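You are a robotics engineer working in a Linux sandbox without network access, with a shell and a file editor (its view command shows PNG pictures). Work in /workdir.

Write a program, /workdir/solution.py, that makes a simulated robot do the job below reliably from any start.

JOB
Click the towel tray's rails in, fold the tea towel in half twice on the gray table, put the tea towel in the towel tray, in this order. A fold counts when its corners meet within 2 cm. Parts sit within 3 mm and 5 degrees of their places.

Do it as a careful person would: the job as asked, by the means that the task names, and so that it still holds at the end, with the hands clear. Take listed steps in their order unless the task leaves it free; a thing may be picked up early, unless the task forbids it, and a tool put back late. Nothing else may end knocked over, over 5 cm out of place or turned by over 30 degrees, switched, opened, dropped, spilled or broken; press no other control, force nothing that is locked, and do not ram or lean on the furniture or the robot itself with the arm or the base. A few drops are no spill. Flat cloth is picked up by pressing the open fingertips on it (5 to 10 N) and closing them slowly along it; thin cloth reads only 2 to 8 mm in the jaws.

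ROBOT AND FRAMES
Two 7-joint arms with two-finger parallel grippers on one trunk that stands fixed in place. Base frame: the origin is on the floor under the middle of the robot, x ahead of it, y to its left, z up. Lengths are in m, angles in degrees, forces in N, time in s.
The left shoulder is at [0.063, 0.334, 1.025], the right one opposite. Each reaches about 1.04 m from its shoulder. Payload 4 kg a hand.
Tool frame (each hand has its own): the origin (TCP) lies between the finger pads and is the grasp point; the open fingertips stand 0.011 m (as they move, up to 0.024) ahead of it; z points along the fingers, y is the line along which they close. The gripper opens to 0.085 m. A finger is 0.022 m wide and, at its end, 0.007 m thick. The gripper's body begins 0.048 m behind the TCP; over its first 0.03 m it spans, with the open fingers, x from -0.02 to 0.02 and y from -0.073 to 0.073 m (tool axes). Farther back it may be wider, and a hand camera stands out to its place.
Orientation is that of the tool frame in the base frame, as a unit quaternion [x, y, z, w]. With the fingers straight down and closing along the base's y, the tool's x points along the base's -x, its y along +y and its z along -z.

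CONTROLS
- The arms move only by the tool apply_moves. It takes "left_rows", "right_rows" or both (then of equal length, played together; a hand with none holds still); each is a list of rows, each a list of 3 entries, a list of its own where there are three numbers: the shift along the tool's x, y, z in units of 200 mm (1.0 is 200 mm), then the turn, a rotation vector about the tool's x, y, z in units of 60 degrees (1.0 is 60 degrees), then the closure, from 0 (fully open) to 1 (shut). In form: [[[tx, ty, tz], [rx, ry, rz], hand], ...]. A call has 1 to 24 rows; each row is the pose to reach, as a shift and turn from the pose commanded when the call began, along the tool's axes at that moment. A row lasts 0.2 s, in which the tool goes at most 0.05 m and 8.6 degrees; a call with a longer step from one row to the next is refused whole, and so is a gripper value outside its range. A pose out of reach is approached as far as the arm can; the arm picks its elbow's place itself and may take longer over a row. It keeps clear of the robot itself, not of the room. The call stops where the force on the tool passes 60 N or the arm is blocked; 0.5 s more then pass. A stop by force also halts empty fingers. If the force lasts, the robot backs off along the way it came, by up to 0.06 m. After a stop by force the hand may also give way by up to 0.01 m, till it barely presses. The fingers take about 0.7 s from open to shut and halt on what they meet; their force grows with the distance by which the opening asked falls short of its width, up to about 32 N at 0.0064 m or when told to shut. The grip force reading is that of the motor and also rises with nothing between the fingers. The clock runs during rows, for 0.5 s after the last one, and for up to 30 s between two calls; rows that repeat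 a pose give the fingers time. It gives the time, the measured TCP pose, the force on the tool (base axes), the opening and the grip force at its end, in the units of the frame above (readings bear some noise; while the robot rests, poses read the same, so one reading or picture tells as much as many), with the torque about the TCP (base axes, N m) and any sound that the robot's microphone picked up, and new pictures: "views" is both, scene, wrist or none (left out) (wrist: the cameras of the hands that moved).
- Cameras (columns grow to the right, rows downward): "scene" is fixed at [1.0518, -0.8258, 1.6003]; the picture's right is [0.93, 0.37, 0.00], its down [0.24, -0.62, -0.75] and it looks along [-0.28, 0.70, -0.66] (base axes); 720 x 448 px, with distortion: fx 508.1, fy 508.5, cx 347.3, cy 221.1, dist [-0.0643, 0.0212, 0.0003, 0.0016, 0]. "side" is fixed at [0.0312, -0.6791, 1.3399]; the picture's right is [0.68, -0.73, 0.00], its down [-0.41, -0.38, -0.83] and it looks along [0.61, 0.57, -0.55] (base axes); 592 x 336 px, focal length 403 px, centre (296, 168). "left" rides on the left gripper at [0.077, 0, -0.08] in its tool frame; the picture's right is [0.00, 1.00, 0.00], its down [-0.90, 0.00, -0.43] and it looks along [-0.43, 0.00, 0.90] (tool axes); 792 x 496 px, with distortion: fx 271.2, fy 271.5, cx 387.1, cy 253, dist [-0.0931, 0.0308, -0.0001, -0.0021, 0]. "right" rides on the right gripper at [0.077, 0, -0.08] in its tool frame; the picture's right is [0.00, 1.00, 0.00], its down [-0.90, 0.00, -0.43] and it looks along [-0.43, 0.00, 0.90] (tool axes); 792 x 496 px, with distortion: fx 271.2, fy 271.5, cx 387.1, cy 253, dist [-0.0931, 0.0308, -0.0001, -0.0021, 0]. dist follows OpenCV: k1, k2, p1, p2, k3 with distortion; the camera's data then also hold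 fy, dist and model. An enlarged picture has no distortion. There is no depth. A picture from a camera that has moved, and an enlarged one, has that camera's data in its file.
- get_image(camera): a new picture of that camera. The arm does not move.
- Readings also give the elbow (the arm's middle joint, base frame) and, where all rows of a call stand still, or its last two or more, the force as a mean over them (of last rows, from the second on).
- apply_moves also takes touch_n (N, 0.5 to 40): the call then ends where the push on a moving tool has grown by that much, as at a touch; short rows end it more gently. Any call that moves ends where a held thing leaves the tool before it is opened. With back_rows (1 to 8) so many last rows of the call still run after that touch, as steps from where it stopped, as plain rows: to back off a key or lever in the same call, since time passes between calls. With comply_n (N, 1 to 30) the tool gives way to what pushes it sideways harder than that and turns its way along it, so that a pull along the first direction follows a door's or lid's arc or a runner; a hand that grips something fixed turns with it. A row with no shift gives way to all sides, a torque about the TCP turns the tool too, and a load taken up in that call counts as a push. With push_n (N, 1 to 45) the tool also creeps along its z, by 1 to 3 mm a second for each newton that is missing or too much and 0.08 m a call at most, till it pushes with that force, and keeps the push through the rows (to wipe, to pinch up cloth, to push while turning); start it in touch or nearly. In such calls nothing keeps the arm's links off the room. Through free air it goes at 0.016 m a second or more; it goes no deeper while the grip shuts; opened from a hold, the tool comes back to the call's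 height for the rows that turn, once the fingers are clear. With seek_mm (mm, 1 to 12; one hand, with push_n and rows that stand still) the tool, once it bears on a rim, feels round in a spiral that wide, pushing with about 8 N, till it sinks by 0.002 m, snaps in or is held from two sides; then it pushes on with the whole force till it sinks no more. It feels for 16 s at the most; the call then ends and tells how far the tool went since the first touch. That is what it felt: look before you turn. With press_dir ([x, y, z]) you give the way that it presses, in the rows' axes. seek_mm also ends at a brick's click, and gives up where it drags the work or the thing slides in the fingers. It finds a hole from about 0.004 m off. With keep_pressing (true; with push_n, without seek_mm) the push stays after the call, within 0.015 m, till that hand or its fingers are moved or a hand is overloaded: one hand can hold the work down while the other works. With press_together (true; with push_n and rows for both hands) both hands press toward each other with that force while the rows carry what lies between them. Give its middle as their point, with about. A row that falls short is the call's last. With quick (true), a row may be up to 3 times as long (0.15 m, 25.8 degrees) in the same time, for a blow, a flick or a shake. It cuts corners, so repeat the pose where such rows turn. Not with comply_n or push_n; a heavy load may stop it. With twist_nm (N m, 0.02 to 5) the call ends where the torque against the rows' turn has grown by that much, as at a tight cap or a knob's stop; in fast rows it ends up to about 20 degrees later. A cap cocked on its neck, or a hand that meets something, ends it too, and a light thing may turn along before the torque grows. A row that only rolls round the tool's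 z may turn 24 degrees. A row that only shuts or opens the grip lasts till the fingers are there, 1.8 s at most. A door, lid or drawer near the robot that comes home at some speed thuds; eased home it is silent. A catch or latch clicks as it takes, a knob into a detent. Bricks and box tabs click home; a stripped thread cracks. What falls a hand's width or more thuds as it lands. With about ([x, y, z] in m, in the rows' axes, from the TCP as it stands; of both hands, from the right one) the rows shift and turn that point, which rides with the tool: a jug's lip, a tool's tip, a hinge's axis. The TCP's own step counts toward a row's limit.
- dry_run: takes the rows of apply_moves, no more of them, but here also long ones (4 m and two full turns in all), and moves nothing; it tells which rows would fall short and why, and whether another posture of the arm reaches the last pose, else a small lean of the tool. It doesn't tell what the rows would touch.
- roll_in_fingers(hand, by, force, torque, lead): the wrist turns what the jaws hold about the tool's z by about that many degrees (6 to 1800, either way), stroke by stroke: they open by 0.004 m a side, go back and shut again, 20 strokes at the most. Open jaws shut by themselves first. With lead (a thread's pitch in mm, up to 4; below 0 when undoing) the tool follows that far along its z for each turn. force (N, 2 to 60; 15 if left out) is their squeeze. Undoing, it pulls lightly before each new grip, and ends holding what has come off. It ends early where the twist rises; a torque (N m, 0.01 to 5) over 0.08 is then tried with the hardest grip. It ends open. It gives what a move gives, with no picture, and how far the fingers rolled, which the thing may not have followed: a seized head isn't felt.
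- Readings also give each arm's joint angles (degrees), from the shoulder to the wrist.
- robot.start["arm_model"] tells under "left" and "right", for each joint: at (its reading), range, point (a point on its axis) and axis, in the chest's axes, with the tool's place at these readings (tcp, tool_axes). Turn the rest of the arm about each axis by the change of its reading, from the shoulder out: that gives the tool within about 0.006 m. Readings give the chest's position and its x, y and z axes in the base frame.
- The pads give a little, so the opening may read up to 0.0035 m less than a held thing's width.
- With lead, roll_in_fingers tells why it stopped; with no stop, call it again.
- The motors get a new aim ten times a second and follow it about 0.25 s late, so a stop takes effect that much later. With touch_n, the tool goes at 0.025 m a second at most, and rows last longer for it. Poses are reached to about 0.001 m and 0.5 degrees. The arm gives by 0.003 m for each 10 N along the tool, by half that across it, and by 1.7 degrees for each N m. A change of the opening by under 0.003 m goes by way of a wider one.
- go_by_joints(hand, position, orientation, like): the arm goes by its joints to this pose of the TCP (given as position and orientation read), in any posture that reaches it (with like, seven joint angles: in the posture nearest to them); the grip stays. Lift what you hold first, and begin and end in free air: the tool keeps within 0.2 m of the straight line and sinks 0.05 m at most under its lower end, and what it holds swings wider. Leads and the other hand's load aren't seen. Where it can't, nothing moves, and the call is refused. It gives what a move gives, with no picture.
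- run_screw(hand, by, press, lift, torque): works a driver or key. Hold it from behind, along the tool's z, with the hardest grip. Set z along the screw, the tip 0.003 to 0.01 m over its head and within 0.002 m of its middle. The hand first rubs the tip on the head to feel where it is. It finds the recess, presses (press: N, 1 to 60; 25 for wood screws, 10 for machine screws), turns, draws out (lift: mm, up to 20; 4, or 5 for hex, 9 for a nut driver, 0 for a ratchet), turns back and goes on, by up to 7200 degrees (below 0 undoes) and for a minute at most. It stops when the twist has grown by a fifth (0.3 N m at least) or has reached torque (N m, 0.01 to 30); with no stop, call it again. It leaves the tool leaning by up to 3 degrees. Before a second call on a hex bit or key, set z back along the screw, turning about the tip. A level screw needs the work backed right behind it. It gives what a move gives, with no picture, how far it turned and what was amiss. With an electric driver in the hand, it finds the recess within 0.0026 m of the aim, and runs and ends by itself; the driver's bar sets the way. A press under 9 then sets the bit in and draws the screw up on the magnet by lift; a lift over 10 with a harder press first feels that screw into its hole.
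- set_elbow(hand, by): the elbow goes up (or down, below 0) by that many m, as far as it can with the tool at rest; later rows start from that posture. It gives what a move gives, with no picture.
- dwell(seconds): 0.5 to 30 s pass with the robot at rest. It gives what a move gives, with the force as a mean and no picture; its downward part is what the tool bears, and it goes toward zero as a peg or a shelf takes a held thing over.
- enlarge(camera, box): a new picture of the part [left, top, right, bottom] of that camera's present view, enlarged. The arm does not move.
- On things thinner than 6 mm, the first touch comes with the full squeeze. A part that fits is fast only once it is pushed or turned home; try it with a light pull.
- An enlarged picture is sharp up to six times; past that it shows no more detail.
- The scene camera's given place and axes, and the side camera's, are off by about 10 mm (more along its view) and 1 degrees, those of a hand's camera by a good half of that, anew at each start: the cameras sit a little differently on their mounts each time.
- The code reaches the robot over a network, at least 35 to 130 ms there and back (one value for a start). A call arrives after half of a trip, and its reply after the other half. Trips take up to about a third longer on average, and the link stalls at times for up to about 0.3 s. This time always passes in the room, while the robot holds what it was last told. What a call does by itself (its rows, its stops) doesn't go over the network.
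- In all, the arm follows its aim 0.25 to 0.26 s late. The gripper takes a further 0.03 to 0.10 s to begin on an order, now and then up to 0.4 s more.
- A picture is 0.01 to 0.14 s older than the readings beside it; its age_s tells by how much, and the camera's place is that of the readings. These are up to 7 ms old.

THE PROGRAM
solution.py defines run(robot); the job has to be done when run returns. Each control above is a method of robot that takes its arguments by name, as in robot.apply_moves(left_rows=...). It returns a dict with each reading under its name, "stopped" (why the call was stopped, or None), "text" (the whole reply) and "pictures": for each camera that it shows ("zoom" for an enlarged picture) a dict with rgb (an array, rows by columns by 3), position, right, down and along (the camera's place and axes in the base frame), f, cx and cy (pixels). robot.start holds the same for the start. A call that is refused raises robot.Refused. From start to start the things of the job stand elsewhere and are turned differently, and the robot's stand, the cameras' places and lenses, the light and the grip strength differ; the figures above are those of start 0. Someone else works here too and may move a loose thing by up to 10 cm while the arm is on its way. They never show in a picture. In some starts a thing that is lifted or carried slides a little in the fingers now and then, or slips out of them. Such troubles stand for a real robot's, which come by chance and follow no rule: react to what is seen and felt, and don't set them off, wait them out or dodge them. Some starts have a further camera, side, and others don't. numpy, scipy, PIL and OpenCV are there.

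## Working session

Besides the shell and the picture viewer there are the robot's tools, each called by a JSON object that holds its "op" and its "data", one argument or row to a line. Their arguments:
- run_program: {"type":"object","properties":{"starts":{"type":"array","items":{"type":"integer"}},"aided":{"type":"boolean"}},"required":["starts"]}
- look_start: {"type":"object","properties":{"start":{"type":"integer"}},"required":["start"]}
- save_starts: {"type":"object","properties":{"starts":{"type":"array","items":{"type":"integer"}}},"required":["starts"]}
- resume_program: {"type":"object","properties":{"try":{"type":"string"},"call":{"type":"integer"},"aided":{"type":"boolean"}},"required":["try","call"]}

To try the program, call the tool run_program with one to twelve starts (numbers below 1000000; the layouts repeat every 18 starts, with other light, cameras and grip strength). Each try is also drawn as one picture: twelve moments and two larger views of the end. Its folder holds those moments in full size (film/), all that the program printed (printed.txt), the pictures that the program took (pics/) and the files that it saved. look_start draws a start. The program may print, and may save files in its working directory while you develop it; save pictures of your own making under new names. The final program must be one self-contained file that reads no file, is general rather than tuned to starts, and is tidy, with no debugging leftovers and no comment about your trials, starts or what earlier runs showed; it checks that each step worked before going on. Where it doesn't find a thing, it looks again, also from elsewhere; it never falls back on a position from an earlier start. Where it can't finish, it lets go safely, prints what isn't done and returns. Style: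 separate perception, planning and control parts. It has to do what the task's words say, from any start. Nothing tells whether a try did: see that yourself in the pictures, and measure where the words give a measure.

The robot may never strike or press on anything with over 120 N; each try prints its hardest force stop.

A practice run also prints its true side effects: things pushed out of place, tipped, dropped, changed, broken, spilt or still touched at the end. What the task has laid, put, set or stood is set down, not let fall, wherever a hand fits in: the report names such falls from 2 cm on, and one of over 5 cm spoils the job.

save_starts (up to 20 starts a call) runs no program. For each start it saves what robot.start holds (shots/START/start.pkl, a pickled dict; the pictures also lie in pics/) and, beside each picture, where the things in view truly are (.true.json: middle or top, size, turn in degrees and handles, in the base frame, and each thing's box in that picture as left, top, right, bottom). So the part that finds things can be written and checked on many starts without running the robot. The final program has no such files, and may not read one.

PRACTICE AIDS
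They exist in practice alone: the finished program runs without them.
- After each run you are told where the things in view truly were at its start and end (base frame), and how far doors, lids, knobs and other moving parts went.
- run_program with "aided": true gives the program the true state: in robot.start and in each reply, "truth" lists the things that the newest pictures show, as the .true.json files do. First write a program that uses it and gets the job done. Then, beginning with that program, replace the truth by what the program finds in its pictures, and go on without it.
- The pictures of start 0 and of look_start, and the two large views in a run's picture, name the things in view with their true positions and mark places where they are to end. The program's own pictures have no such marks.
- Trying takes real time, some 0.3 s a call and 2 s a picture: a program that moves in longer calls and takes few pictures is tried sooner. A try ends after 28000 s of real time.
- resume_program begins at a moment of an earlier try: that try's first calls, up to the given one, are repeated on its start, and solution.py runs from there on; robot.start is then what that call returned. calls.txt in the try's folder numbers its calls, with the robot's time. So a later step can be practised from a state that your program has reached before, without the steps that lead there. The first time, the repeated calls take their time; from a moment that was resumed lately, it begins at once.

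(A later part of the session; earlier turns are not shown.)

```bash
cd /workdir && cat src/00_head.py src/10_geom.py src/60_ctl.py src/90_run.py; cat dev/harness.py dev/t_all.py dev/tw.py
```

```text
"""Assemble the towel tray, fold the tea towel twice and lay it in the tray.

The file has four parts: perception (pictures to poses), planning (poses to grasps and paths),
control (paths to robot calls) and the job itself, which checks each step before the next.
Lengths are in metres, angles in degrees and forces in newtons, in the robot's base frame.
"""
import itertools
from contextlib import suppress
from dataclasses import dataclass, replace

import cv2
import numpy as np
from scipy import ndimage
from scipy.optimize import least_squares
from scipy.spatial.transform import Rotation

# Dimensions of the things.
TABLE_Z = 0.74
RAIL_THICKNESS, RAIL_HEIGHT = 0.012, 0.034
SHORT, LONG = 0.20, 0.28
TRAY_HALF = np.array([0.16, 0.135])
TRAY_FLOOR, TRAY_RIM = 0.009, 0.015
SLOT_INSET, SLOT_WALL = 0.009, 0.0036
TOWEL = np.array([0.476, 0.336])
STRIPE = 0.011

UP = np.array([0.0, 0.0, 1.0])


def heading(angle):
    """The level unit vector that points at this angle."""
    return np.array([np.cos(np.radians(angle)), np.sin(np.radians(angle))])


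def angle_of(vector):
    return np.degrees(np.arctan2(vector[1], vector[0]))


def wrap(angle, period=360.0):
    return (angle + period / 2) % period - period / 2


def norm(vector):
    return np.linalg.norm(vector, axis=-1)


def unit(vector):
    return vector / np.maximum(norm(vector), 1e-12)[..., None]


def above(xy, height):
    """The point at this height over a place on the table."""
    return np.array([xy[0], xy[1], TABLE_Z + height])


@dataclass(frozen=True)
class Box:
    """A box: its middle and heading, half sizes, heights over the table, and how steeply it climbs ahead."""
    xy: np.ndarray
    yaw: float
    half: np.ndarray
    foot: float
    top: float
    slope: float = 0.0

    @property
    def axes(self):
        return np.array([heading(self.yaw), heading(self.yaw + 90)])

    @property
    def length(self):
        return 2 * self.half[0]

    @property
    def centre(self):
        return above(self.xy, (self.foot + self.top) / 2)

    def at(self, along, across=0.0):
        return self.xy + np.array([along, across]) @ self.axes

    def distance(self, points):
        """Signed level distance from points to the footprint."""
        excess = np.abs((np.asarray(points)[..., :2] - self.xy) @ self.axes.T) - self.half
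        return norm(np.maximum(excess, 0)) + np.minimum(excess.max(axis=-1), 0)

    def shifted(self, step):
        return replace(self, xy=self.xy + step[:2], yaw=self.yaw + step[2])


# ---------------------------------------------------------------------------------------------
# Control
# ---------------------------------------------------------------------------------------------

class Trouble(Exception):
    """A step did not work out."""


class Arms:
    """Moves the hands through poses given in the base frame, and reads their senses."""

    ROWS_PER_CALL = 24
    ROW_TURN = 8.0
    RELAXED_JOINTS = {"left": [30, 15, 30, 100, 0, 40, 0], "right": [0, 15, 0, 100, 0, 40, 0]}

    def __init__(self, robot):
        self.robot = robot
        self.reading = robot.start
        self.aim = {hand: self.pose(hand) for hand in HANDS}
        self.opening = {hand: 0.0 if self.reading[f"{hand}_gripper_force"] > 5 else self.gap(hand) for hand in HANDS}
        self.mount_error = {hand: np.zeros(6) for hand in HANDS}
        self.clicks = 0

    def pose(self, hand):
        return Pose(np.array(self.reading[f"{hand}_position"], float),
                    Rotation.from_quat(self.reading[f"{hand}_orientation"]).as_matrix())

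    def gap(self, hand):
        return self.reading[f"{hand}_finger_gap"]

    def force(self, hand):
        return np.array(self.reading[f"{hand}_force"], float)

    def elbow_swing(self, hand):
        return elbow_swing(hand, self.pose(hand), np.array(self.reading[f"{hand}_elbow"], float))

    def wound_up(self, hand):
        return np.abs(np.subtract(self.reading[f"{hand}_joint angles"], self.RELAXED_JOINTS[hand])[::2]).max() > 30

    def _call(self, control, **arguments):
        try:
            reply = getattr(self.robot, control)(**arguments)
        except self.robot.Refused as refusal:
            raise Trouble(f"the robot refused a call ({refusal})") from refusal
        self.clicks += "snap" in reply["text"]
        return reply

    def look(self, camera):
        picture = self._call("get_image", camera=camera)["pictures"][camera]
        return View(picture, self.gap(camera), self.mount_error[camera]) if camera in HANDS else View(picture)

    def unwind(self, hand, pose):
        """Go to a pose in the posture that leaves all joints the most room."""
        self.reading = self._call(
            "go_by_joints", hand=hand, position=pose.position.tolist(),
            orientation=Rotation.from_matrix(pose.axes).as_quat().tolist(), like=self.RELAXED_JOINTS[hand])
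        self.aim[hand] = self.pose(hand)

    def raise_elbow(self, hand):
        self.reading = self._call("set_elbow", hand=hand, by=0.2)

    def play(self, tracks, **options):
        """Run (pose, opening) rows for one or both hands. Tells whether they all ran to their end."""
        for first in range(0, len(next(iter(tracks.values()))), self.ROWS_PER_CALL):
            parts = {hand: track[first:first + self.ROWS_PER_CALL] for hand, track in tracks.items()}
            rows = {f"{hand}_rows": [self._row(hand, *step) for step in part] for hand, part in parts.items()}
            self.reading = self._call("apply_moves", **rows, **options)
            cut_short = bool(self.reading["stopped"]) or "out of reach" in self.reading["text"]
            for hand, part in parts.items():
                self.aim[hand], self.opening[hand] = part[-1]
                if cut_short or "push_n" in options or "comply_n" in options:
                    self.aim[hand] = self._aim_under_load(hand)
            if cut_short:
                return False
        return True

    def _row(self, hand, pose, opening):
        aim = self.aim[hand]
        return [((pose.position - aim.position) @ aim.axes / 0.2).tolist(), (aim.turn_to(pose) / 60).tolist(),
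                float(np.clip(1 - opening / FULL_OPENING, 0, 1))]

    def _aim_under_load(self, hand):
        """The commanded pose, told from the measured one and from how far the arm gives way."""
        pose, force = self.pose(hand), self.force(hand)
        return pose.moved(-pose.axes @ (force @ pose.axes * [1.5e-4, 1.5e-4, 3e-4])) if norm(force) > 2.5 else pose

    def try_move(self, paths, step=0.04, opening=None, rest=0, **options):
        """Lead the hands through their lists of poses in step, and hold still for `rest` rows."""
        tracks = {hand: [] for hand in paths}
        last = {hand: self.aim[hand] for hand in paths}
        for goals in zip(*paths.values()):
            count = max(max(norm(goal.position - last[hand].position) / step,
                            norm(last[hand].turn_to(goal)) / self.ROW_TURN) for hand, goal in zip(paths, goals))
            count = max(1, int(np.ceil(count)))
            for hand, goal in zip(paths, goals):
                width = self.opening[hand] if opening is None else opening
                tracks[hand] += [(last[hand].toward(goal, (row + 1) / count), width) for row in range(count)]
                last[hand] = goal
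        return self.play({hand: track + track[-1:] * rest for hand, track in tracks.items()}, **options)

    def move(self, paths, **options):
        if not self.try_move(paths, **options):
            raise Trouble(self.reading["stopped"] or "a pose was out of reach")

    def place(self, hand, *poses, **options):
        """Move one hand and take out what it misses its last pose by."""
        self.move({hand: poses}, rest=2, **options)
        for _ in range(2):
            self.aim[hand] = self.pose(hand)
            if norm(self.aim[hand].position - poses[-1].position) < 0.0004 \
                    and norm(self.aim[hand].turn_to(poses[-1])) < 0.15:
                break
            self.move({hand: poses[-1:]}, rest=1)

    def grip(self, hands, opening, rows=1, rest=0, **options):
        """Take the fingers to this opening, spread over so many rows."""
        return self.play({hand: [(self.aim[hand], width) for width in
                                 [*np.linspace(self.opening[hand], opening, rows + 1)[1:], *[opening] * rest]]
                          for hand in hands}, **options)

    def press_along(self, tracks, force, **options):
        """Run rows while pushing down with this force."""
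        down = unit(sum(-UP @ self.aim[hand].axes for hand in tracks))
        return self.play(tracks, push_n=force, press_dir=down.tolist(), **options)

    def press(self, hand, force, rows, **options):
        return self.press_along({hand: [(self.aim[hand], self.opening[hand])] * rows}, force, **options)

    def withdraw(self, goals):
        """Take empty hands out of the work. Cloth that slides off the fingers halts them on the way."""
        paths = {hand: [drawn_in(hand, goal)] for hand, goal in goals.items()}
        if not self.try_move(paths, step=0.02):
            self.move(paths, step=0.02)

    def rise(self, hands, height=0.05):
        self.withdraw({hand: self.aim[hand].raised(height) for hand in hands})


def run(robot):
    bench = Bench(Arms(robot))
    left_to_do = "the rails are not all clicked in, and the towel is neither folded nor in the tray"
    try:
        bench.prepare()
        TrayAssembly(bench).run()
        left_to_do = "the rails are in, but the towel does not lie folded twice in the tray"
        TowelFolding(bench).run()
        print("Done: the rails are clicked in and the towel lies in the tray, folded twice.")
    except Trouble as trouble:
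        print(f"Not done: {left_to_do} ({trouble}).")
    bench.clear_hands()

import time as _time, json as _json, builtins as _b
_LOG=open('log.txt','w',buffering=1); _T0=_time.time()
np.set_printoptions(precision=4,suppress=True,linewidth=200)
def log(*a): _b.print(*a,file=_LOG)
def print(*a,**k): log('##',*a); _b.print(*a,**k)
class Spy:
    def __init__(s,r): s._r=r; s.start=r.start; s.Refused=r.Refused; s.n=0; s.truth=r.start.get('truth'); s.npic=0
    def __getattr__(s,name):
        def call(**kw):
            try: rep=getattr(s._r,name)(**kw)
            except s._r.Refused as e: s.n+=1; log(s.n,name,'REFUSED',e); raise
            s.n+=1
            if name in('get_image','enlarge'):
                import pickle
                p=dict(next(iter(rep['pictures'].values()))); p['cam']=kw['camera']; p['truth']=rep.get('truth')
                p['rgb']=cv2.imencode('.jpg',p['rgb'][:,:,::-1],[1,97,cv2.IMWRITE_JPEG_SAMPLING_FACTOR,cv2.IMWRITE_JPEG_SAMPLING_FACTOR_444])[1]
                p['mount']=_ARMS[0].mount_error.get(kw['camera'],np.zeros(6)) if _ARMS else np.zeros(6)
                if _ARMS and kw['camera'] in HANDS: p['gap']=_ARMS[0].gap(kw['camera']); q=_ARMS[0].pose(kw['camera']); p['tool']=(q.position,q.axes)
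                pickle.dump(p,open(f"p{s.n:03d}_{kw['camera']}.pkl",'wb'))
                t=''
                if rep.get('truth'):
                    s.truth=rep['truth']
                    for x in s.truth:
                        if x['name']=='tea towel': t=f"towel {x['own_corners']} open {x['lies_open']} top {x['top_z']} "+str({k:v for k,v in x.items() if k not in ('name','centre','corners','own_corners','lies_open','top_z')} or '')
                if t==getattr(s,'_t',None): t=''
                else: s._t=t
                log(s.n,name,kw['camera'],t)
            elif 'time' in rep:
                hs=[h for h in HANDS if h+'_rows' in kw or kw.get('hand')==h]
                o={k:v for k,v in kw.items() if not k.endswith('rows') and k not in('press_dir','position','orientation','like','hand')}
                ex=[l[:150] for l in rep['text'].split('\n') if not l.startswith(('left_','right_','chest','time','left joints','right joints','stops so'))]
                log(s.n,f"t={rep['time']:.0f}/{_time.time()-_T0:.0f}",o or '',' | '.join(f"{h[0].upper()} {rep[h+'_position']} F{rep[h+'_force']} g{rep[h+'_finger_gap']} J{[int(j) for j in rep[h+'_joint angles']]}".replace(', ',',') for h in hs),ex or '')
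            return rep
        if name.startswith('_'): raise AttributeError(name)
        return call
_ARMS=[]
_ai=Arms.__init__
def _ai2(s,r): _ai(s,r); _ARMS[:]=[s]
Arms.__init__=_ai2
_bs=Bench.survey
def _bs2(s):
    _bs(s); import pickle
    pickle.dump((s.arms.mount_error,(s.table.front,s.table.left),(s.tray.xy,s.tray.yaw)),open('state.pkl','wb'))
    f=lambda r:f"({r.xy[0]:.3f},{r.xy[1]:.3f},{r.yaw:.0f},{r.length})"
    log('SURVEY',s.table,'tray',s.tray.xy,round(s.tray.yaw,1),s.filled_seats,'stand',*map(f,s.rails),'stray',*map(f,s.strays))
Bench.survey=_bs2
_TF=[]
_tf=TowelFolding.__init__
def _tf2(s,b): _tf(s,b); _TF[:]=[s]
TowelFolding.__init__=_tf2
def FOLDS(): return _TF[0].folds
_run=run
def run(robot): _run(Spy(robot))
def setup(robot,state):
    import pickle
    robot=Spy(robot); a=Arms(robot); b=Bench(a)
    m,t,tr=pickle.loads(bytes.fromhex(state))
    a.mount_error=m; b.table=Table(*t); b.tray=tray_at(*tr)
    return robot,a,b
def corners(robot):
    return np.array([x for x in robot.truth if x['name']=='tea towel'][0]['own_corners'])
def tip_len(opening): return 0.024-0.013*(opening/FULL_OPENING)**2.3
def tip_pose(xy,h,axes,opening=0.0):
    low=-np.clip(axes[2,0]*8,-1,1)*0.011
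    return Pose(above(xy,h)-axes@[low,0,tip_len(opening)],axes)
def lean_axes(hand,xys,yaw=None,h=0.06,least=0):
    out=angle_of(np.mean(xys,axis=0)-SHOULDER[hand][:2]); yaw=out if yaw is None else yaw
    for lean in range(least,56,2):
        ax=hand_axes(yaw,lean)
        if all(within_reach(hand,tip_pose(xy,z,ax),0.005) for xy in xys for z in (0,h)): break
    return ax
def top(b,y=0.08,x=0.64,h=0.36):
    b.travel({'right':parking_pose('right'),'left':viewing_pose('left',np.array([x,y]),h)},opening=FULL_OPENING,rest=3)
    return b.arms.look('left')
def push(a,tracks,n):
    h=next(iter(tracks))
    return a.play(tracks,push_n=n,press_dir=(-UP@a.aim[h].axes).tolist())
def drag2(b,moves,n=4,step=0.012,opening=0.0):
    a=b.arms; yaw={h:angle_of(np.mean(m,axis=0)-SHOULDER[h][:2]) for h,m in moves.items()}
    for lean in range(0,56,2):
        ax={h:hand_axes(yaw[h],lean) for h in moves}
        if all(within_reach(h,tip_pose(xy,z,ax[h]),0.005) for h,m in moves.items() for xy in m for z in (0,0.06)): break
    log('lean',lean)
    b.travel({h:tip_pose(m[0],0.05,ax[h]) for h,m in moves.items()},opening=opening)
    a.move({h:[tip_pose(m[0],0.008,ax[h])] for h,m in moves.items()},step=0.012)
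    cnt=int(min(19,max(norm(m[1]-m[0]) for m in moves.values())/step+1))
    push(a,{h:[(a.aim[h].moved(np.append(m[1]-m[0],0)*s),opening) for s in [0]*5+list(np.arange(1,cnt+1)/cnt)] for h,m in moves.items()},n)
    a.move({h:[a.aim[h].raised(0.04)] for h in moves})
def hold(b,h,xy,n=8,least=0):
    a=b.arms; ax=lean_axes(h,[xy],least=least)
    b.travel({h:tip_pose(xy,0.05,ax)},opening=0.0)
    a.move({h:[tip_pose(xy,0.008,ax)]},step=0.012)
    a.press(h,n,rows=6,keep_pressing=True)
def rise(a,*hs,d=0.05): a.move({h:[a.aim[h].raised(d)] for h in hs},step=0.02)
def ins(c,i,d=0.018): return c[i]+d*unit(c.mean(0)-c[i])
def zoom(robot,cam,xyz,half=0.12):
    v=View(robot.start['pictures'][cam]) if cam in robot.start.get('pictures',{}) and cam not in HANDS else None
    if v is None:
        if cam not in _CAMS: _CAMS[cam]=View(next(iter(robot._r.get_image(camera=cam)['pictures'].values()))); robot.n+=1
        v=_CAMS[cam]
    p,_=v.project(np.array(xyz,float)); r=v.matrix[0,0]*half/norm(np.array(xyz)-v.origin); H,W=v.hue.shape
    robot.enlarge(camera=cam,box=[int(max(0,p[0]-r)),int(max(0,p[1]-r*.7)),int(min(W,p[0]+r)),int(min(H,p[1]+r*.7))])
_CAMS={}
def pinch(b,spec,n=6,rows=8):
    # spec: hand -> (xy, axes, opening)
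    a=b.arms
    for h,(xy,ax,op) in spec.items(): a.opening[h]=op
    b.travel({h:tip_pose(xy,0.05,ax,op) for h,(xy,ax,op) in spec.items()})
    a.move({h:[tip_pose(xy,0.01,ax,op)] for h,(xy,ax,op) in spec.items()},step=0.012,rest=1)
    for h,(xy,ax,op) in spec.items():
        push(a,{h:[(a.aim[h],w) for w in [op]*6+list(np.linspace(op,0,rows+1)[1:])+[0,0]]},n)
def arc(p,q,ax0,ax1,peak,end=0.008,n=12):
    out=[]
    for s in np.linspace(0,1,n+1)[1:]:
        t=(1-np.cos(np.pi*s))/2*0.5+0.5*s
        ax=Pose(np.zeros(3),ax0).toward(Pose(np.zeros(3),ax1),t).axes
        out.append(tip_pose(p+(q-p)*t,peak*np.sin(np.pi*s)+end*s,ax))
    return out
def pinch(b,spec,n=6,rows=8):
    # spec: hand -> (xy, axes, opening, final xy)
    a=b.arms
    for h,(xy,ax,op,e) in spec.items(): a.opening[h]=op
    b.travel({h:tip_pose(xy,0.05,ax,op) for h,(xy,ax,op,e) in spec.items()})
    a.move({h:[tip_pose(xy,0.012,ax,op)] for h,(xy,ax,op,e) in spec.items()},step=0.012,rest=1)
    for h,(xy,ax,op,e) in spec.items():
        push(a,{h:[(a.aim[h].moved(np.append(e-xy,0)*(1-w/op)),w) for w in [op]*6+list(np.linspace(op,0,rows+1)[1:])+[0,0]]},n)
def tent(p,q,y0,y1,l0,l1,end=0.006,n=12,bulge=0.15,slack=0.0):
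    out=[]; R=norm(q-p)/2
    for s in np.linspace(0,1,n+1)[1:]:
        z=(R-slack)*((1-bulge)*(1-abs(2*s-1))+bulge*np.sqrt(1-(2*s-1)**2))
        t=np.clip((s-0.1)/0.8,0,1)
        out.append(tip_pose(p+(q-p)*s,z+end*s,hand_axes(y0+(y1-y0)*t,l0+(l1-l0)*t)))
    return out
def release(a,outs,op=0.03,wipe=0.04):
    a.play({h:[(a.aim[h].moved(np.append(u,0)*w/2),w) for w in np.linspace(0,op,6)[1:]]+[(a.aim[h].moved(np.append(u,0)*(op/2+w)),op) for w in np.linspace(0,wipe,7)] for h,u in outs.items()})
    rise(a,*outs)
def lay_(P,axs,L,u,run=0.05,end=0.006,n=10):
    # P: hand->xy of the hang point; bottom edge touches, then hands go along u
    out={}
    for h in P:
        pts=[(0,L+0.012),(run*0.5,L-0.008),(run,L-0.025)]+[(run+(L-0.025-end)*s,(L-0.025)*(1-s)+end*s) for s in np.linspace(0,1,n+1)[1:]]
        out[h]=[tip_pose(P[h]+u*d,z,axs[h]) for d,z in pts]
    return out
def push(a,tracks,n):
    return a.play(tracks,push_n=n,press_dir=unit(sum(-UP@a.aim[h].axes for h in tracks)).tolist())
def pinch2(b,P,ax,op,n=6,rows=8):
    a=b.arms
    b.travel({h:tip_pose(P[h],0.05,ax[h],op) for h in P},opening=op)
    a.move({h:[tip_pose(P[h],0.01,ax[h],op)] for h in P},step=0.012,rest=1)
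    push(a,{h:[(a.aim[h],w) for w in [op]*6+list(np.linspace(op,0,rows+1)[1:])+[0,0]] for h in P},n)
class Bar:
    """two hands as one rigid thing: frame at mid tips, yaw = direction from right to left hand"""
    def __init__(s,a,hands=HANDS,yaw=None):
        tips={h:a.aim[h].point([0,0,TIP]) for h in hands}; s.mid=np.mean(list(tips.values()),axis=0); s.mid[2]=TABLE_Z+0.003
        s.yaw=angle_of(tips['left']-tips['right']) if yaw is None else yaw; s.p=dict((h,a.aim[h]) for h in hands)
    def at(s,xy,z,yaw,roll=0):
        R=turning(roll*np.append(heading(yaw),0))@turning((yaw-s.yaw)*UP)
        return {h:Pose(above(xy,z)+R@(p.position-s.mid),R@p.axes) for h,p in s.p.items()}
    def path(s,keys):
        ps=[s.at(k[:2],*k[2:]) for k in keys]
        return {h:[p[h] for p in ps] for h in s.p}
def dense(keys,n=4):
    keys=np.array(keys,float); return [a+(b-a)*s for a,b in zip(keys,keys[1:]) for s in np.linspace(0,1,n+1)[1:]]
def edge_axes(h,roll,lam):
    s=1 if h=='left' else -1
    return turning(np.array([0,-roll,0.]))@hand_axes(-90*s,lam)
def edge_pose(h,p,roll,lam):
    ax=edge_axes(h,roll,lam); return Pose(np.array(p)-ax@[0,0,0.013],ax)
def bar_path(keys,half,lam):
    return {h:[edge_pose(h,[k[0],k[1]+s*half,TABLE_Z+k[2]],k[3],lam) for k in keys] for h,s in (('left',1),('right',-1))}
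def pinch1(t,h,xy,ax,op=0.045):
    a=t.arms
    t._come_down({h:(xy,ax)},op)
    a.press_along({h:[(a.aim[h],w) for w in [op]*5+list(np.linspace(op,0,10))+[0,0]]},6)
def shape(robot,tag,cam='scene',at=None,half=0.2):
    if at is None: robot.get_image(camera=cam)
    else: zoom(robot,cam,at,half)
    c=corners(robot); _b.print(tag,'max',int(1000*max(norm(p-q) for p in c for q in c)),'0-1',np.round((c[0]-c[1])*1000).astype(int),'2-1',np.round((c[2]-c[1])*1000).astype(int),'3-0',np.round((c[3]-c[0])*1000).astype(int),'gaps',[_ARMS[0].gap(h) for h in HANDS])
```

```bash
cd /workdir && cat src/24_towel.py src/70_bench.py src/40_plan.py; cat mk mkt show pick tws lg
```

```text
def closed(cells, radius):
    """The cells with all gaps narrower than twice the radius filled."""
    return ndimage.distance_transform_edt(ndimage.distance_transform_edt(~cells) < radius / MAP.cell) >= radius / MAP.cell


def green_cells(view, height):
    """The map cells that show the towel's green checks, and all that the view shows."""
    green, seen = view.sample(view.greenness, MAP.level(height))
    return ndimage.binary_opening((green > 0.55) & seen), seen


def towel_cells(view, height):
    """The map cells that the towel covers, its pale stripes included."""
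    level = MAP.level(height)
    checks, seen = green_cells(view, height)
    if not checks.any():
        return checks
    away = ndimage.distance_transform_edt(~checks) * MAP.cell
    plain = seen & ~ndimage.binary_dilation(view.sample(view.light_wood | view.dark_wood, level)[0] > 0.5, iterations=2)
    red, green, blue = cv2.split(view.sample(cv2.GaussianBlur(view.colour, (0, 0), 0.7), level)[0])
    bare = (plain & (away > 1.3 * STRIPE) & (green > 0.5)).astype(float)

    def excess(values):
        return values - ndimage.gaussian_filter(values * bare, 4) / (ndimage.gaussian_filter(bare, 4) + 1e-6)

    paleness = excess((2 * green - red - blue) / (green + 0.1)) / 0.12 + np.clip(excess(green) - 0.1, 0, 1) / 0.2
    cells = closed(checks | ndimage.binary_opening(plain & (away < 1.25 * STRIPE) & (paleness > 0.55)), STRIPE)
    return ndimage.binary_fill_holes(largest_patch(cells))


def polygon_area(points):
    x, y = np.moveaxis(np.asarray(points), -1, 0)
    return (x * np.roll(y, -1, -1) - y * np.roll(x, -1, -1)).sum(axis=-1) / 2


class Sheet:
    """The towel as seen from above. Its corners run anticlockwise: near left, near right, far right, far left."""

    def __init__(self, cells, checks):
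        self.cells, self.checks = cells, checks
        self.area = cells.sum() * MAP.cell ** 2
        self.middle = MAP.xy[cells].mean(axis=0)
        self.depth = ndimage.distance_transform_edt(cells) * MAP.cell
        contours, _ = cv2.findContours(cells.astype(np.uint8), cv2.RETR_EXTERNAL, cv2.CHAIN_APPROX_NONE)
        outline = MAP.corner + MAP.cell * max(contours, key=len)[:, 0, ::-1]
        self.outline = outline if polygon_area(outline) > 0 else outline[::-1]
        self.corners = np.array([self._sharpened(index) for index in self._widest_four()])
        self.facing(0)

    def facing(self, yaw):
        """Count the corners as seen when looking this way."""
        ahead, left = heading(yaw), heading(yaw + 90)
        self.corners = max((np.roll(self.corners, turn, 0) for turn in range(4)),
                           key=lambda c: (c[0] - c[1] + c[3] - c[2]) @ left + (c[2] - c[1] + c[3] - c[0]) @ ahead)
        return self

    def _widest_four(self):
        """The four points of the outline that span the most area."""
        hull = np.sort(cv2.convexHull((self.outline * 1000).astype(np.float32), returnPoints=False).ravel())
        fours = np.array(list(itertools.combinations(hull[::1 + len(hull) // 50], 4)))
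        return fours[np.argmax(polygon_area(self.outline[fours]))]

    def _sharpened(self, index):
        """Where the edges on either side of a blunt corner meet, if they are straight."""
        lines = []
        for side in (-1, 1):
            edge = self.outline.take(index + side * np.arange(6, 30), axis=0, mode="wrap")
            normal = np.linalg.svd(edge - edge.mean(axis=0))[2][1]
            normal *= np.sign(normal @ (edge.mean(axis=0) - self.middle))
            lines.append([*normal, normal @ edge.mean(axis=0) + MAP.cell / 2])
        meeting = np.linalg.lstsq(np.array(lines)[:, :2], np.array(lines)[:, 2], rcond=None)[0]
        return meeting if norm(meeting - self.outline[index]) < 0.012 else self.outline[index]

    @property
    def yaw(self):
        return angle_of(self.corners[2:].sum(axis=0) - self.corners[:2].sum(axis=0))

    def span(self, first, second):
        return norm(self.corners[first] - self.corners[second])

    def raggedness(self):
        """How far the outline strays from the straight sides between the corners."""
        sides = (self.corners * 1000).astype(np.float32)
        return max(abs(cv2.pointPolygonTest(sides, tuple(point * 1000), True)) for point in self.outline) / 1000

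    def inside(self, point, depth):
        """The place nearest to a point that lies at least this far within the outline."""
        places = MAP.xy[self.depth >= min(depth, self.depth.max())]
        return places[np.argmin(norm(places - point))]

    def matches(self, view):
        """Whether a close view shows the checks where they were."""
        checks, seen = green_cells(view, 0.002)
        near = seen & (norm(MAP.xy - view.origin[:2]) < 0.12) & ndimage.maximum_filter(self.cells | checks, 9)
        log('match',near.sum(),np.mean((checks == self.checks)[near]))
        return near.any() and np.mean((checks == self.checks)[near]) > 0.78


def find_towel(view, height=0.002):
    cells = towel_cells(view, height)
    return Sheet(cells, green_cells(view, height)[0]) if cells.sum() * MAP.cell ** 2 > 0.008 else None


# ---------------------------------------------------------------------------------------------
# The job
# ---------------------------------------------------------------------------------------------

class Bench:
    """Takes the cameras round the table and keeps what they found."""

    FREE_HEIGHT = TABLE_Z + 0.11

    def __init__(self, arms):
        self.arms = arms
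        self.table = None
        self.tray = None
        self.filled_seats = set()
        self.rails, self.strays = [], []
        self.cloth = np.zeros(MAP.xy.shape[:2], bool)

    def _routes(self, goals):
        """Paths over everything on the table, and the least room that they leave between the arms."""
        paths = {}
        for hand, goal in goals.items():
            start = self.arms.aim[hand]
            ends = [drawn_in(hand, pose.raised(max(0, self.FREE_HEIGHT - pose.position[2]))) for pose in (start, goal)]
            paths[hand] = [*swing(hand, *ends), goal]
        rooms = [clearance({**self.arms.aim, **dict(zip(paths, poses))}) for poses in zip(*paths.values())]
        return paths, min(rooms[1:]) - min(0.04, clearance(self.arms.aim), rooms[-1] if len(goals) > 1 else 1)

    def _mind_the_wall(self, hands):
        if "left" in hands and self.arms.elbow_swing("left") > 8:
            self.arms.raise_elbow("left")

    def travel(self, goals, opening=None, rest=0):
        """Take empty hands to their goals. An arm that would be in the way steps aside."""
        self._mind_the_wall(goals)
        paths, room = self._routes(goals)
        if room < -0.005:
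            self.park(*(HANDS if len(goals) > 1 else [other_hand(*goals)]))
            paths, _ = self._routes(goals)
        self.arms.move(paths, step=0.045, opening=opening, rest=rest)

    def park(self, *hands):
        goals = {hand: parking_pose(hand) for hand in hands
                 if norm(self.arms.aim[hand].position - parking_pose(hand).position) > 0.02}
        if len(goals) == 1 and self._routes(goals)[1] < -0.005:
            goals = {hand: parking_pose(hand) for hand in HANDS}
        if goals:
            self.arms.move(self._routes(goals)[0], step=0.045)
        for hand, pose in goals.items():
            if self.arms.wound_up(hand):
                self.arms.unwind(hand, pose)

    def clear_hands(self):
        """Open the fingers a little and take both hands up and away, as far as that can be done."""
        for hand in sorted(HANDS, key=lambda hand: -self.arms.aim[hand].position[2]):
            with suppress(Trouble):
                if self.arms.opening[hand] < 0.02:
                    self.arms.grip([hand], self.arms.gap(hand) + 0.024, rows=3)
                self.park(hand)

    def come_down(self, places, opening, height=0.007):
        """Bring the fingertips to just over their places, given as (xy, axes)."""
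        poses = {hand: touching(xy, height, axes, opening) for hand, (xy, axes) in places.items()}
        self.travel({hand: pose.raised(0.055) for hand, pose in poses.items()}, opening=opening)
        self._mind_the_wall(places)
        self.arms.move({hand: [pose.raised(0.006), pose] for hand, pose in poses.items()}, step=0.013)

    def drag(self, strokes, step=0.01, opening=0.0, height=0.007):
        """Press the fingertips on what lies at the strokes' starts and draw it along the table."""
        arms = self.arms
        self.come_down({hand: (start, axes) for hand, (start, _, axes) in strokes.items()}, opening, height)
        rows = min(18, 1 + int(max(norm(end - start) for start, end, _ in strokes.values()) / step))
        shares = [*np.zeros(5), *np.linspace(0, 1, rows + 1)]
        arms.press_along({hand: [(arms.aim[hand].moved(share * np.append(end - start, 0)), opening) for share in shares]
                          for hand, (start, end, _) in strokes.items()}, 5.5)
        arms.rise(strokes)

    def view_from(self, hand, pose):
        self.travel({hand: pose}, opening=FULL_OPENING, rest=3)
        return self.arms.look(hand)

    def prepare(self):
        """Find the tray, and learn from it how the hands' cameras sit."""
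        for hand in HANDS:
            self.arms.unwind(hand, parking_pose(hand).moved([0, -0.08 if hand == "left" else 0, 0]))
        for _ in range(3):
            if self._calibrate():
                return
        raise Trouble("the tray could not be measured")

    def _calibrate(self):
        self.park("left")
        self.locate_tray(afresh=True)
        stations = {"right": [((-0.01, 0.14), 0), ((0, 0.12), 90), ((-0.02, 0), 0), ((0, -0.1), -90), ((-0.01, -0.14), 0)],
                    "left": [((-0.02, 0.3), 0), ((-0.02, 0.08), -80), ((-0.03, 0.1), 0)]}
        for hand, offsets in stations.items():
            views = [self.view_from(hand, viewing_pose(hand, self.tray.xy + offset, 0.265, yaw=yaw))
                     for offset, yaw in offsets]
            error, tray, misfit = find_mount_error(views, self.tray, tray_known=hand == "left")
            if misfit > 0.0012 or norm(error[:3]) > 0.025:
                return False
            self.arms.mount_error[hand] = error
            if hand == "right":
                self.tray = tray
                self.park(hand)
        return True

    def locate_tray(self, afresh=False):
        """Measure the tray from above; look for it from elsewhere if it is not where it was."""
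        for attempt in range(5):
            if attempt or afresh:
                sight = self.arms.look("scene") if attempt < 2 else \
                    self.view_from("right", viewing_pose("right", np.array([0.66, 0.2 * attempt - 0.85]), 0.42))
                self.tray = find_tray(sight) or self.tray
            if self.tray is not None:
                view = self.view_from("right", viewing_pose("right", self.tray.xy - [0.01, 0], 0.28))
                rough = find_tray(view)
                if rough is not None:
                    centred = norm(rough.xy - self.tray.xy) < 0.04
                    self.tray, quality = measure_tray(view, rough, len(self.filled_seats) == 4)
                    if centred and (quality > 0.6 or afresh):
                        return view
        raise Trouble("the tray was not found")

    def locate_tray_from_left(self):
        """Measure the assembled tray while the right hand is full."""
        for offset in ([-0.02, 0.28], [0.02, 0.22]):
            view = self.view_from("left", viewing_pose("left", self.tray.xy + offset, 0.36))
            tray, quality = measure_tray(view, find_tray(view) or self.tray, railed=True)
            if quality > 0.6:
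                self.tray = tray
                self.park("left")
                return
        raise Trouble("the tray was not found")

    def survey(self):
        """Look over the whole table for the rails and the towel."""
        self.park("left")
        views = [self.locate_tray()]
        views.append(self.view_from("right", viewing_pose("right", np.array([0.68, self.tray.xy[1] + 0.2]), 0.33)))
        self.park("right")
        views += [self.view_from("left", viewing_pose("left", np.array([0.68, y]), 0.33, self.table))
                  for y in (0.0, 0.2, 0.37)]
        area = self.table.area if self.table else MAP.xy[..., 0] < 0.93
        self.rails = find_standing_rails(views, area & (self.tray.distance(MAP.xy) > 0), self.fitted)
        self.table = self.table or find_table(views, self.rails + [self.tray])
        self.strays = find_stray_rails(views, self.table.area, self.rails + self.fitted)
        del self.strays[max(0, 4 - len(self.rails + self.fitted)):]
        self.cloth = ndimage.binary_fill_holes(ndimage.binary_closing(
            MAP.carve(views, [ndimage.maximum_filter(view.greenness, 9) > 0.5 for view in views], [0.01]), iterations=4))

    def measure_strays(self):
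        """Look at each fallen rail from both sides, to tell how high it lies."""
        measured = []
        for rough in self.strays:
            hand = "left" if rough.xy[1] > 0 else "right"
            self.park(other_hand(hand))
            views = [self.view_from(hand, viewing_pose(hand, rough.at(0, offset) - [0.03, 0], 0.28, self.table))
                     for offset in (-0.15, -0.05, 0.05, 0.15)]
            measured.append(measure_stray_rail(views, rough, self.rails_besides(rough)))
        self.strays = [rail for rail in measured if rail is not None]
        if not self.strays:
            raise Trouble("a fallen rail could not be measured")

    @property
    def fitted(self):
        return [seats(self.tray)[index] for index in self.filled_seats]

    def rails_besides(self, rail):
        return [other for other in self.rails + self.strays + self.fitted if other is not rail]

    def forget(self, rail):
        self.rails, self.strays = ([other for other in rails if other is not rail] for rails in (self.rails, self.strays))

    def heights(self):
        """How high things stand on the map."""
        heights = np.where(self.cloth, 0.06, 0.0)
        for box in tray_solid(self.tray) + self.rails_besides(None):
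            heights = np.maximum(heights, box.top * (box.distance(MAP.xy) < 0))
        return heights


# ---------------------------------------------------------------------------------------------
# Planning
# ---------------------------------------------------------------------------------------------

HANDS = ("left", "right")
SHOULDER = {"left": np.array([0.06, 0.332, 1.025]), "right": np.array([0.06, -0.332, 1.025])}
WRIST_REACH = (0.27, 0.722)
UPPER_ARM, FOREARM, WRIST_TO_TCP = 0.42, 0.315, 0.31
TIP = 0.024
FINGER_HALF_WIDTH = 0.011
FULL_OPENING = 0.085
CAMERA_IN_TOOL = np.array([0.077, 0.0, -0.08])


@dataclass(frozen=True)
class Pose:
    position: np.ndarray
    axes: np.ndarray

    def moved(self, shift):
        return Pose(self.position + shift, self.axes)

    def raised(self, height):
        return self.moved(height * UP)
< truncated lines 309-316 >
...n self.moved(-distance * self.axes[:, 2])

    def point(self, local):
        return self.position + np.asarray(local) @ self.axes.T

    def turn_to(self, other):
        """The rotation vector, in this pose's axes, that leads to the other pose."""
        return Rotation.from_matrix(self.axes.T @ other.axes).as_rotvec(degrees=True)

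    def toward(self, other, share):
        return Pose(self.position + share * (other.position - self.position),
                    self.axes @ turning(share * self.turn_to(other)))


def turning(rotation_vector):
    return Rotation.from_rotvec(rotation_vector, degrees=True).as_matrix()


def hand_axes(yaw, lean=0.0, toward=None):
    """Fingers down with the camera on the side `yaw`, then leaned so that they point to the side `toward`."""
    toward = yaw if toward is None else toward
    return turning(lean * np.append(heading(toward - 90), 0)) @ turning(yaw * UP) @ np.diag([1.0, -1.0, -1.0])


def within_reach(hand, pose, spare=0.0):
    stretch = norm(pose.point([0, 0, -WRIST_TO_TCP]) - SHOULDER[hand])
    return WRIST_REACH[0] <= stretch <= WRIST_REACH[1] - spare


def camera_over(xy, height, axes):
    """The pose that holds the hand's camera at this height over a place."""
    return Pose(above(xy, height) - axes @ CAMERA_IN_TOOL, axes)


def hand_hull(pose, opening):
    """Points on the outside of the knuckles, the camera and the wrist."""
    knuckle = 0.062 + 0.13 * opening
    return pose.point([[x, side * y, z] for side in (-1, 1) for x, y, z in (
        (0.02, knuckle, -0.048), (-0.02, knuckle, -0.048), (0.1, 0.03, -0.075), (0.06, 0.03, -0.06),
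        (-0.06, 0.03, -0.11), (0.08, 0.05, -0.16), (-0.05, 0.05, -0.16), (0.05, 0.06, -0.33), (-0.05, 0.06, -0.33))])


def elbow_circle(hand, pose):
    """The middle and radius of the circle on which the elbow can lie, and its upward and outward directions."""
    arm = pose.point([0, 0, -WRIST_TO_TCP]) - SHOULDER[hand]
    line, stretch = unit(arm), norm(arm)
    ahead = min((UPPER_ARM ** 2 - FOREARM ** 2 + stretch ** 2) / (2 * stretch), UPPER_ARM)
    upward = unit(UP - line[2] * line)
    outward = np.cross(upward, line) * np.sign(SHOULDER[hand][1])
    return SHOULDER[hand] + ahead * line, np.sqrt(UPPER_ARM ** 2 - ahead ** 2), np.array([upward, outward])


def elbow_at(hand, pose, swing=0.0):
    middle, radius, directions = elbow_circle(hand, pose)
    return middle + radius * heading(swing) @ directions


def elbow_swing(hand, pose, elbow):
    """How far the elbow has swung from straight up: outward above zero, inward below."""
    middle, _, directions = elbow_circle(hand, pose)
    return angle_of(directions @ (elbow - middle))


def arm_spheres(hand, pose):
    """Centres and radii of spheres that hold the hand and the arm, with the elbow up."""
    parts = np.array([(0, 0, 0.005, 0.02), (0, 0.04, -0.05, 0.03), (0, -0.04, -0.05, 0.03), (0.075, 0, -0.08, 0.035),
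                      (-0.01, 0, -0.11, 0.055), (0.015, 0, -0.17, 0.065), (0, 0, -0.24, 0.05), (0, 0, -0.31, 0.055)])
    wrist, elbow = pose.point([0, 0, -WRIST_TO_TCP]), elbow_at(hand, pose)
    links = np.vstack([np.linspace(wrist, elbow, 6), np.linspace(elbow, SHOULDER[hand], 6)])
    return np.vstack([pose.point(parts[:, :3]), links]), np.append(parts[:, 3], np.full(len(links), 0.06))


def clearance(poses):
    """The room between the two arms."""
    (left, left_radii), (right, right_radii) = (arm_spheres(hand, poses[hand]) for hand in HANDS)
    return (norm(left[:, None] - right) - left_radii[:, None] - right_radii).min()


def usable(hand, pose, table, opening=0.0, spare=0.0):
    """Whether the arm reaches this pose without winding up its wrist or meeting the wall."""
    twist = wrap(angle_of(pose.axes[:, 1]) + 90 - angle_of(pose.position - SHOULDER[hand]))
    return within_reach(hand, pose, spare) and abs(twist) < 135 and hand_hull(pose, opening)[:, 1].max() < table.wall


def viewing_pose(hand, xy, height, table=None, yaw=0.0):
    """A pose whose camera looks down on a place, from as nearly above it as the arm and the wall allow."""
    outward = angle_of(xy - SHOULDER[hand][:2])
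    for shortfall in np.arange(0, 0.4, 0.01):
        axes = turning(min(200 * shortfall, 15) * np.append(heading(outward - 90), 0)) @ hand_axes(yaw, 18)
        pose = camera_over(xy - shortfall * heading(outward), height, axes)
        if table is not None:
            pose = pose.moved([0, min(0, table.wall - 0.02 - hand_hull(pose, FULL_OPENING)[:, 1].max()), 0])
        if within_reach(hand, pose, 0.01):
            break
    return pose


def parking_pose(hand):
    return Pose(np.array([0.58, 0.33 if hand == "left" else -0.42, 1.04]), hand_axes(0, 25))


@dataclass(frozen=True)
class RailGrip:
    """How a hand holds a rail: where along it, leaning along it, and rolled away from the wall at the pick."""
    hand: str
    yaw: float
    shift: float
    lean: float
    roll: float
    opening: float

    def pose(self, rail):
        height = 0.038 if stands(rail) else 0.025 + 0.004 * abs(np.sin(np.radians(self.lean)))
        return Pose(above(rail.at(self.shift), rail.foot + height), hand_axes(rail.yaw, self.lean))

    def pick_pose(self, rail):
        pose = self.pose(replace(rail, yaw=self.yaw))
        return pose.turned(above(rail.xy, rail.foot), self.yaw, self.roll).turned(rail.centre, rail.yaw - 90, rail.slope)

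    def poses_at(self, place, table):
        """The usable poses that put the rail at this place, either way round, least twisted first."""
        yaws = sorted((wrap(place.yaw), wrap(place.yaw + 180)), key=lambda yaw: abs(yaw - wrap(self.yaw)))
        poses = [self.pose(replace(place, yaw=yaw)) for yaw in yaws]
        return [pose for pose in poses if usable(self.hand, pose, table, self.opening)
                and within_reach(self.hand, pose.raised(0.05))]


def rail_grips(hand, rail, neighbours, table, shifts=(0, -0.02, 0.02, -0.04, 0.04, -0.07, 0.07)):
    """The ways for this hand to take a rail, plainest first."""
    grips = []
    for flip, shift, lean, roll, play in itertools.product(
            (0, 180), shifts, (0, 10, -10, 20, 30, 40), (0, 20, -20), (0.011, 0.007, 0.004)):
        if roll and (play < 0.01 or not stands(rail)):
            continue
        grip = RailGrip(hand, wrap(rail.yaw + flip), shift, lean, roll, 2 * (rail.half[1] + (0.014 if roll else play)))
        pose = grip.pick_pose(rail)
        fingers = pose.point([[x, side * (grip.opening / 2 + y), z] for x in (-0.012, 0.012) for side in (-1, 1)
                              for y in (0, 0.008) for z in (0, TIP)])
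        room = min([other.distance(fingers).min() for other in neighbours if other.top > rail.foot + 0.005] + [0.006])
        if room > 0 and usable(hand, pose, table, grip.opening) and within_reach(hand, pose.raised(0.05)):
            cost = abs(lean) / 10 + 60 * abs(shift) + abs(roll) / 4 + abs(grip.yaw) / 150 - 150 * play - 600 * room
            grips.append((cost, grip))
    return [grip for _, grip in sorted(grips, key=lambda entry: entry[0])]


def resting_places(length, occupied, table, near):
    """Free places where a rail can stand within the right hand's plain reach, roomiest first."""
    room = ndimage.distance_transform_edt(~occupied) * MAP.cell
    places = []
    for x, y, yaw in itertools.product(np.arange(0.05, 0.26, 0.015), np.arange(-0.26, 0.13, 0.02), range(-90, 90, 15)):
        place = rail_at([table.front + x, y], yaw, length)
        line = np.array([place.at(along) for along in np.linspace(-0.5, 0.5, 9) * length])
        free = min(room[MAP.index(line)].min(), room[MAP.index(place.xy)] - 0.015,
                   line[:, 0].min() - table.front + 0.005, 0.06)
        if free > 0.015 and within_reach("right", Pose(above(place.xy, 0.09), hand_axes(0)), 0.005):
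            places.append((0.03 * norm(place.xy - near) - free, place))
    return [place for _, place in sorted(places, key=lambda entry: entry[0])]


def handover(grip, rail, heights, table):
    """How a rail that is held flat passes to the other hand, which then has it on edge.

    Both hands lean 45 degrees toward each other. Gives the rail's place, the taker's grip and both poses.
    """
    def height_under(xy):
        return heights[Box(xy, 0, np.array([rail.half[0] + 0.02, 0.12]), 0, 0).distance(MAP.xy) < 0].max()

    xy = min((np.array([table.front + x, y]) for x in (0.08, 0.12) for y in np.arange(-0.12, 0.13, 0.03)),
             key=lambda xy: height_under(xy) + 0.1 * abs(xy[1]) - 0.1 * xy[0])
    level = height_under(xy) + 0.035
    knuckles = grip.shift - 0.07 * np.sin(np.radians(grip.lean))
    shift = min((shift for shift in np.arange(-0.08, 0.085, 0.005)
                 if min(abs(shift - grip.shift), abs(shift - knuckles)) > 0.052), key=lambda shift: abs(shift - 0.001))
    taker = RailGrip(other_hand(grip.hand), 0.0, shift, 0.0, 0.0, 0.045)
    flat = rail_at(xy, 0.0, rail.length, level - RAIL_THICKNESS / 2, standing=False)
    upright = rail_at(xy, 0.0, rail.length, level - RAIL_HEIGHT / 2)
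    return upright, taker, {each.hand: each.pose(held).turned(held.centre, 0, -45 * np.sign(SHOULDER[each.hand][1]))
                            for each, held in ((grip, flat), (taker, upright))}


def edge_turned_up(grip):
    """The side of a rail, taken flat with this grip, that is on top after the handover."""
    return heading(grip.yaw - 90 * np.sign(SHOULDER[grip.hand][1]))


def roomier_side(rail, heights, table):
    """The direction across a standing rail in which it can best be laid flat."""
    def crowding(side):
        line = np.array([rail.at(along, 0.045 * side) for along in np.linspace(-1, 1, 15) * rail.half[0]])
        return heights[MAP.index(line)].mean() + max(0, table.front + 0.05 - line[:, 0].mean())

    return min((-1, 1), key=crowding) * rail.axes[1]


def freeing_shift(rail, neighbours, table):
    """The shift that takes a hemmed-in rail farthest from its neighbours and the table's edges."""
    def room(shift):
        line = np.array([rail.at(along) for along in np.linspace(-1, 1, 15) * rail.half[0]]) + shift
        gaps = np.min([other.distance(line) for other in neighbours], axis=0)
        x, y = rail.xy + shift
        return (min(gaps[5:10].max(), x - table.front, table.back - 0.1 - x, table.left - 0.05 - y, y - table.right)
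                + 3 * min(0, gaps.min() - rail.half[1]))

    return max((0.05 * heading(angle) for angle in range(0, 360, 20)), key=room)


def carrying_lift(start, goal, length, heights):
    """How far a rail must be lifted to pass over all that stands between two poses."""
    passed = np.zeros(heights.shape, bool)
    for share in np.linspace(0, 1, 40):
        pose = start.toward(goal, share)
        along = heading(angle_of(pose.axes[:, 1]) + 90)
        passed[MAP.index(pose.position[:2] + np.outer(np.linspace(-0.7, 0.7, 30) * length, along))] = True
    return heights[ndimage.maximum_filter(passed, 15)].max() + 0.02


def drawn_in(hand, pose):
    """The pose, shifted toward the shoulder as far as is needed to reach it."""
    arm = pose.point([0, 0, -WRIST_TO_TCP]) - SHOULDER[hand]
    return pose.moved(-np.append(unit(arm[:2]), 0) * 1.05 * max(0, norm(arm) - WRIST_REACH[1]))


def swing(hand, start, goal):
    """Poses from start to goal that turn the wrist through its middle range and stay within reach."""
    yaws = [wrap(angle_of(pose.axes[:, 1]) + 90) for pose in (start, goal)]
    level = [Pose(pose.position, pose.axes @ turning(yaw * UP)) for pose, yaw in zip((start, goal), yaws)]
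    poses = []
    for share in (0.25, 0.5, 0.75):
        pose = level[0].toward(level[1], share)
        poses.append(drawn_in(hand, Pose(pose.position, pose.axes @ turning(-np.interp(share, [0, 1], yaws) * UP))))
    return [start, *poses, goal]


def other_hand(hand):
    return HANDS[1 - HANDS.index(hand)]


def shift_into_reach(seat):
    """How the tray must slide for the right hand to come straight down on this seat."""
    for pull in np.arange(0, 0.25, 0.01):
        if within_reach("right", Pose(above(seat.xy - [pull, 0], 0.1), hand_axes(0)), 0.006 if pull else 0.001):
            break
    return np.array([-pull, 0.0])


#!/bin/bash
# mk < test code : sources + logging harness + test code
cd /workdir; cat src/*.py dev/harness.py - > solution.py; python -c "import solution"
#!/bin/bash
# mkt RUNDIR < test code : towel test with the state of that run
cd /workdir; (cat dev/tw.py; python -c "print('STATE=%r'%open('runs/$1/state.pkl','rb').read().hex())"; cat) | ./mk
#!/usr/bin/env python
# sh RUN [cols width] [numbers...] : ortho montage of top views
import sys; sys.path.insert(0,'/workdir/dev')
from lib import *
fs=sorted(glob.glob(f'/workdir/runs/{sys.argv[1]}/p*.pkl'))
if len(sys.argv)>4: fs=[f for f in fs if str(int(f.split('/p')[-1].split('_')[0])) in sys.argv[4:]]
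ims=[]
for f in fs:
    v=view(f); ims.append(ortho(v) if v.p['cam'] in HANDS and v.axes[2,2]<-0.9 and v.origin[2]>0.95 and v.p['f']<400 and v.origin[1]>-0.2 else v.p['rgb'][:,:,::-1].copy())
mo.mont(ims,int(sys.argv[2]),int(sys.argv[3]),'/workdir/v/m.png',[f.split('/')[-1][:-4] for f in fs])
#!/usr/bin/env python
# pick COLS WIDTH run:num ... : packet-sized ortho views
import sys; sys.path.insert(0,'/workdir/dev')
from lib import *
ims=[]
for a in sys.argv[3:]:
    r,n=a.split(':'); v=view(glob.glob(f'/workdir/runs/{r}/p{int(n):03d}_*.pkl')[0]); s=find_towel(v); x,y=s.middle; h=max(np.abs(s.outline-s.middle).max()+0.02,0.15)
    ims.append(ortho(v,x-h,x+h,y-h,y+h,h/250))
mo.mont(ims,int(sys.argv[1]),int(sys.argv[2]),'/workdir/v/m.png',sys.argv[3:])
#!/usr/bin/env python
import sys,re,ast,numpy as np
for r in sys.argv[1:]:
    L=open(f'/workdir/runs/{r}/log.txt').read().split('\n'); c=None; out=[]; n=0; pulls=[]; last=''
    for l in L:
        m=re.search(r'towel (\[\[.*\]\]) open (\S+)',l)
        if m: c=np.array(ast.literal_eval(m[1])); op=m[2]
        if 'get_image' in l: k=l.split()[0]
        if l.startswith('pull'): pulls.append(re.sub(r'[^0-9]','',l[4:])+('s' if 'sweep' in l else '')+('!' if 'False' in l else ''))
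        if l.startswith('match'): out.append('m%.2f'%float(l.split()[-1]))
        if l.startswith('## Towel'): out.append('\n  '+l)
        if l.startswith('sheet'):
            f=int(l.split()[1]); sp=re.search(r'\]\] (\[.*)',l)[1]
            if c is None: t=''
            elif f==0: t='open '+op
            elif f==1: D=np.linalg.norm(c[:,None]-c,axis=2)+np.eye(4); t='gap %d'%(1000*D.min(1).max())
            else: t='gap %d '%(1000*np.linalg.norm(c[:,None]-c,axis=2).max())+str(np.round((c-c[1])[:,:2]*1000).astype(int).tolist()).replace(' ','')
            s=f'\n  p{k} f{f} {sp} {t}'
            if f==0: last=s
            else:
                if last: out.append('\n  '+' '.join(pulls)+last); last=''; pulls=[]
                out.append(s)
    print(r,*out,' '.join(pulls),last)
#!/bin/bash
sed 's/ J\[[^]]*\]//g; s/, /,/g' /workdir/runs/$1/log.txt | cut -c1-${3:-210} | grep "${2:-.}"
```

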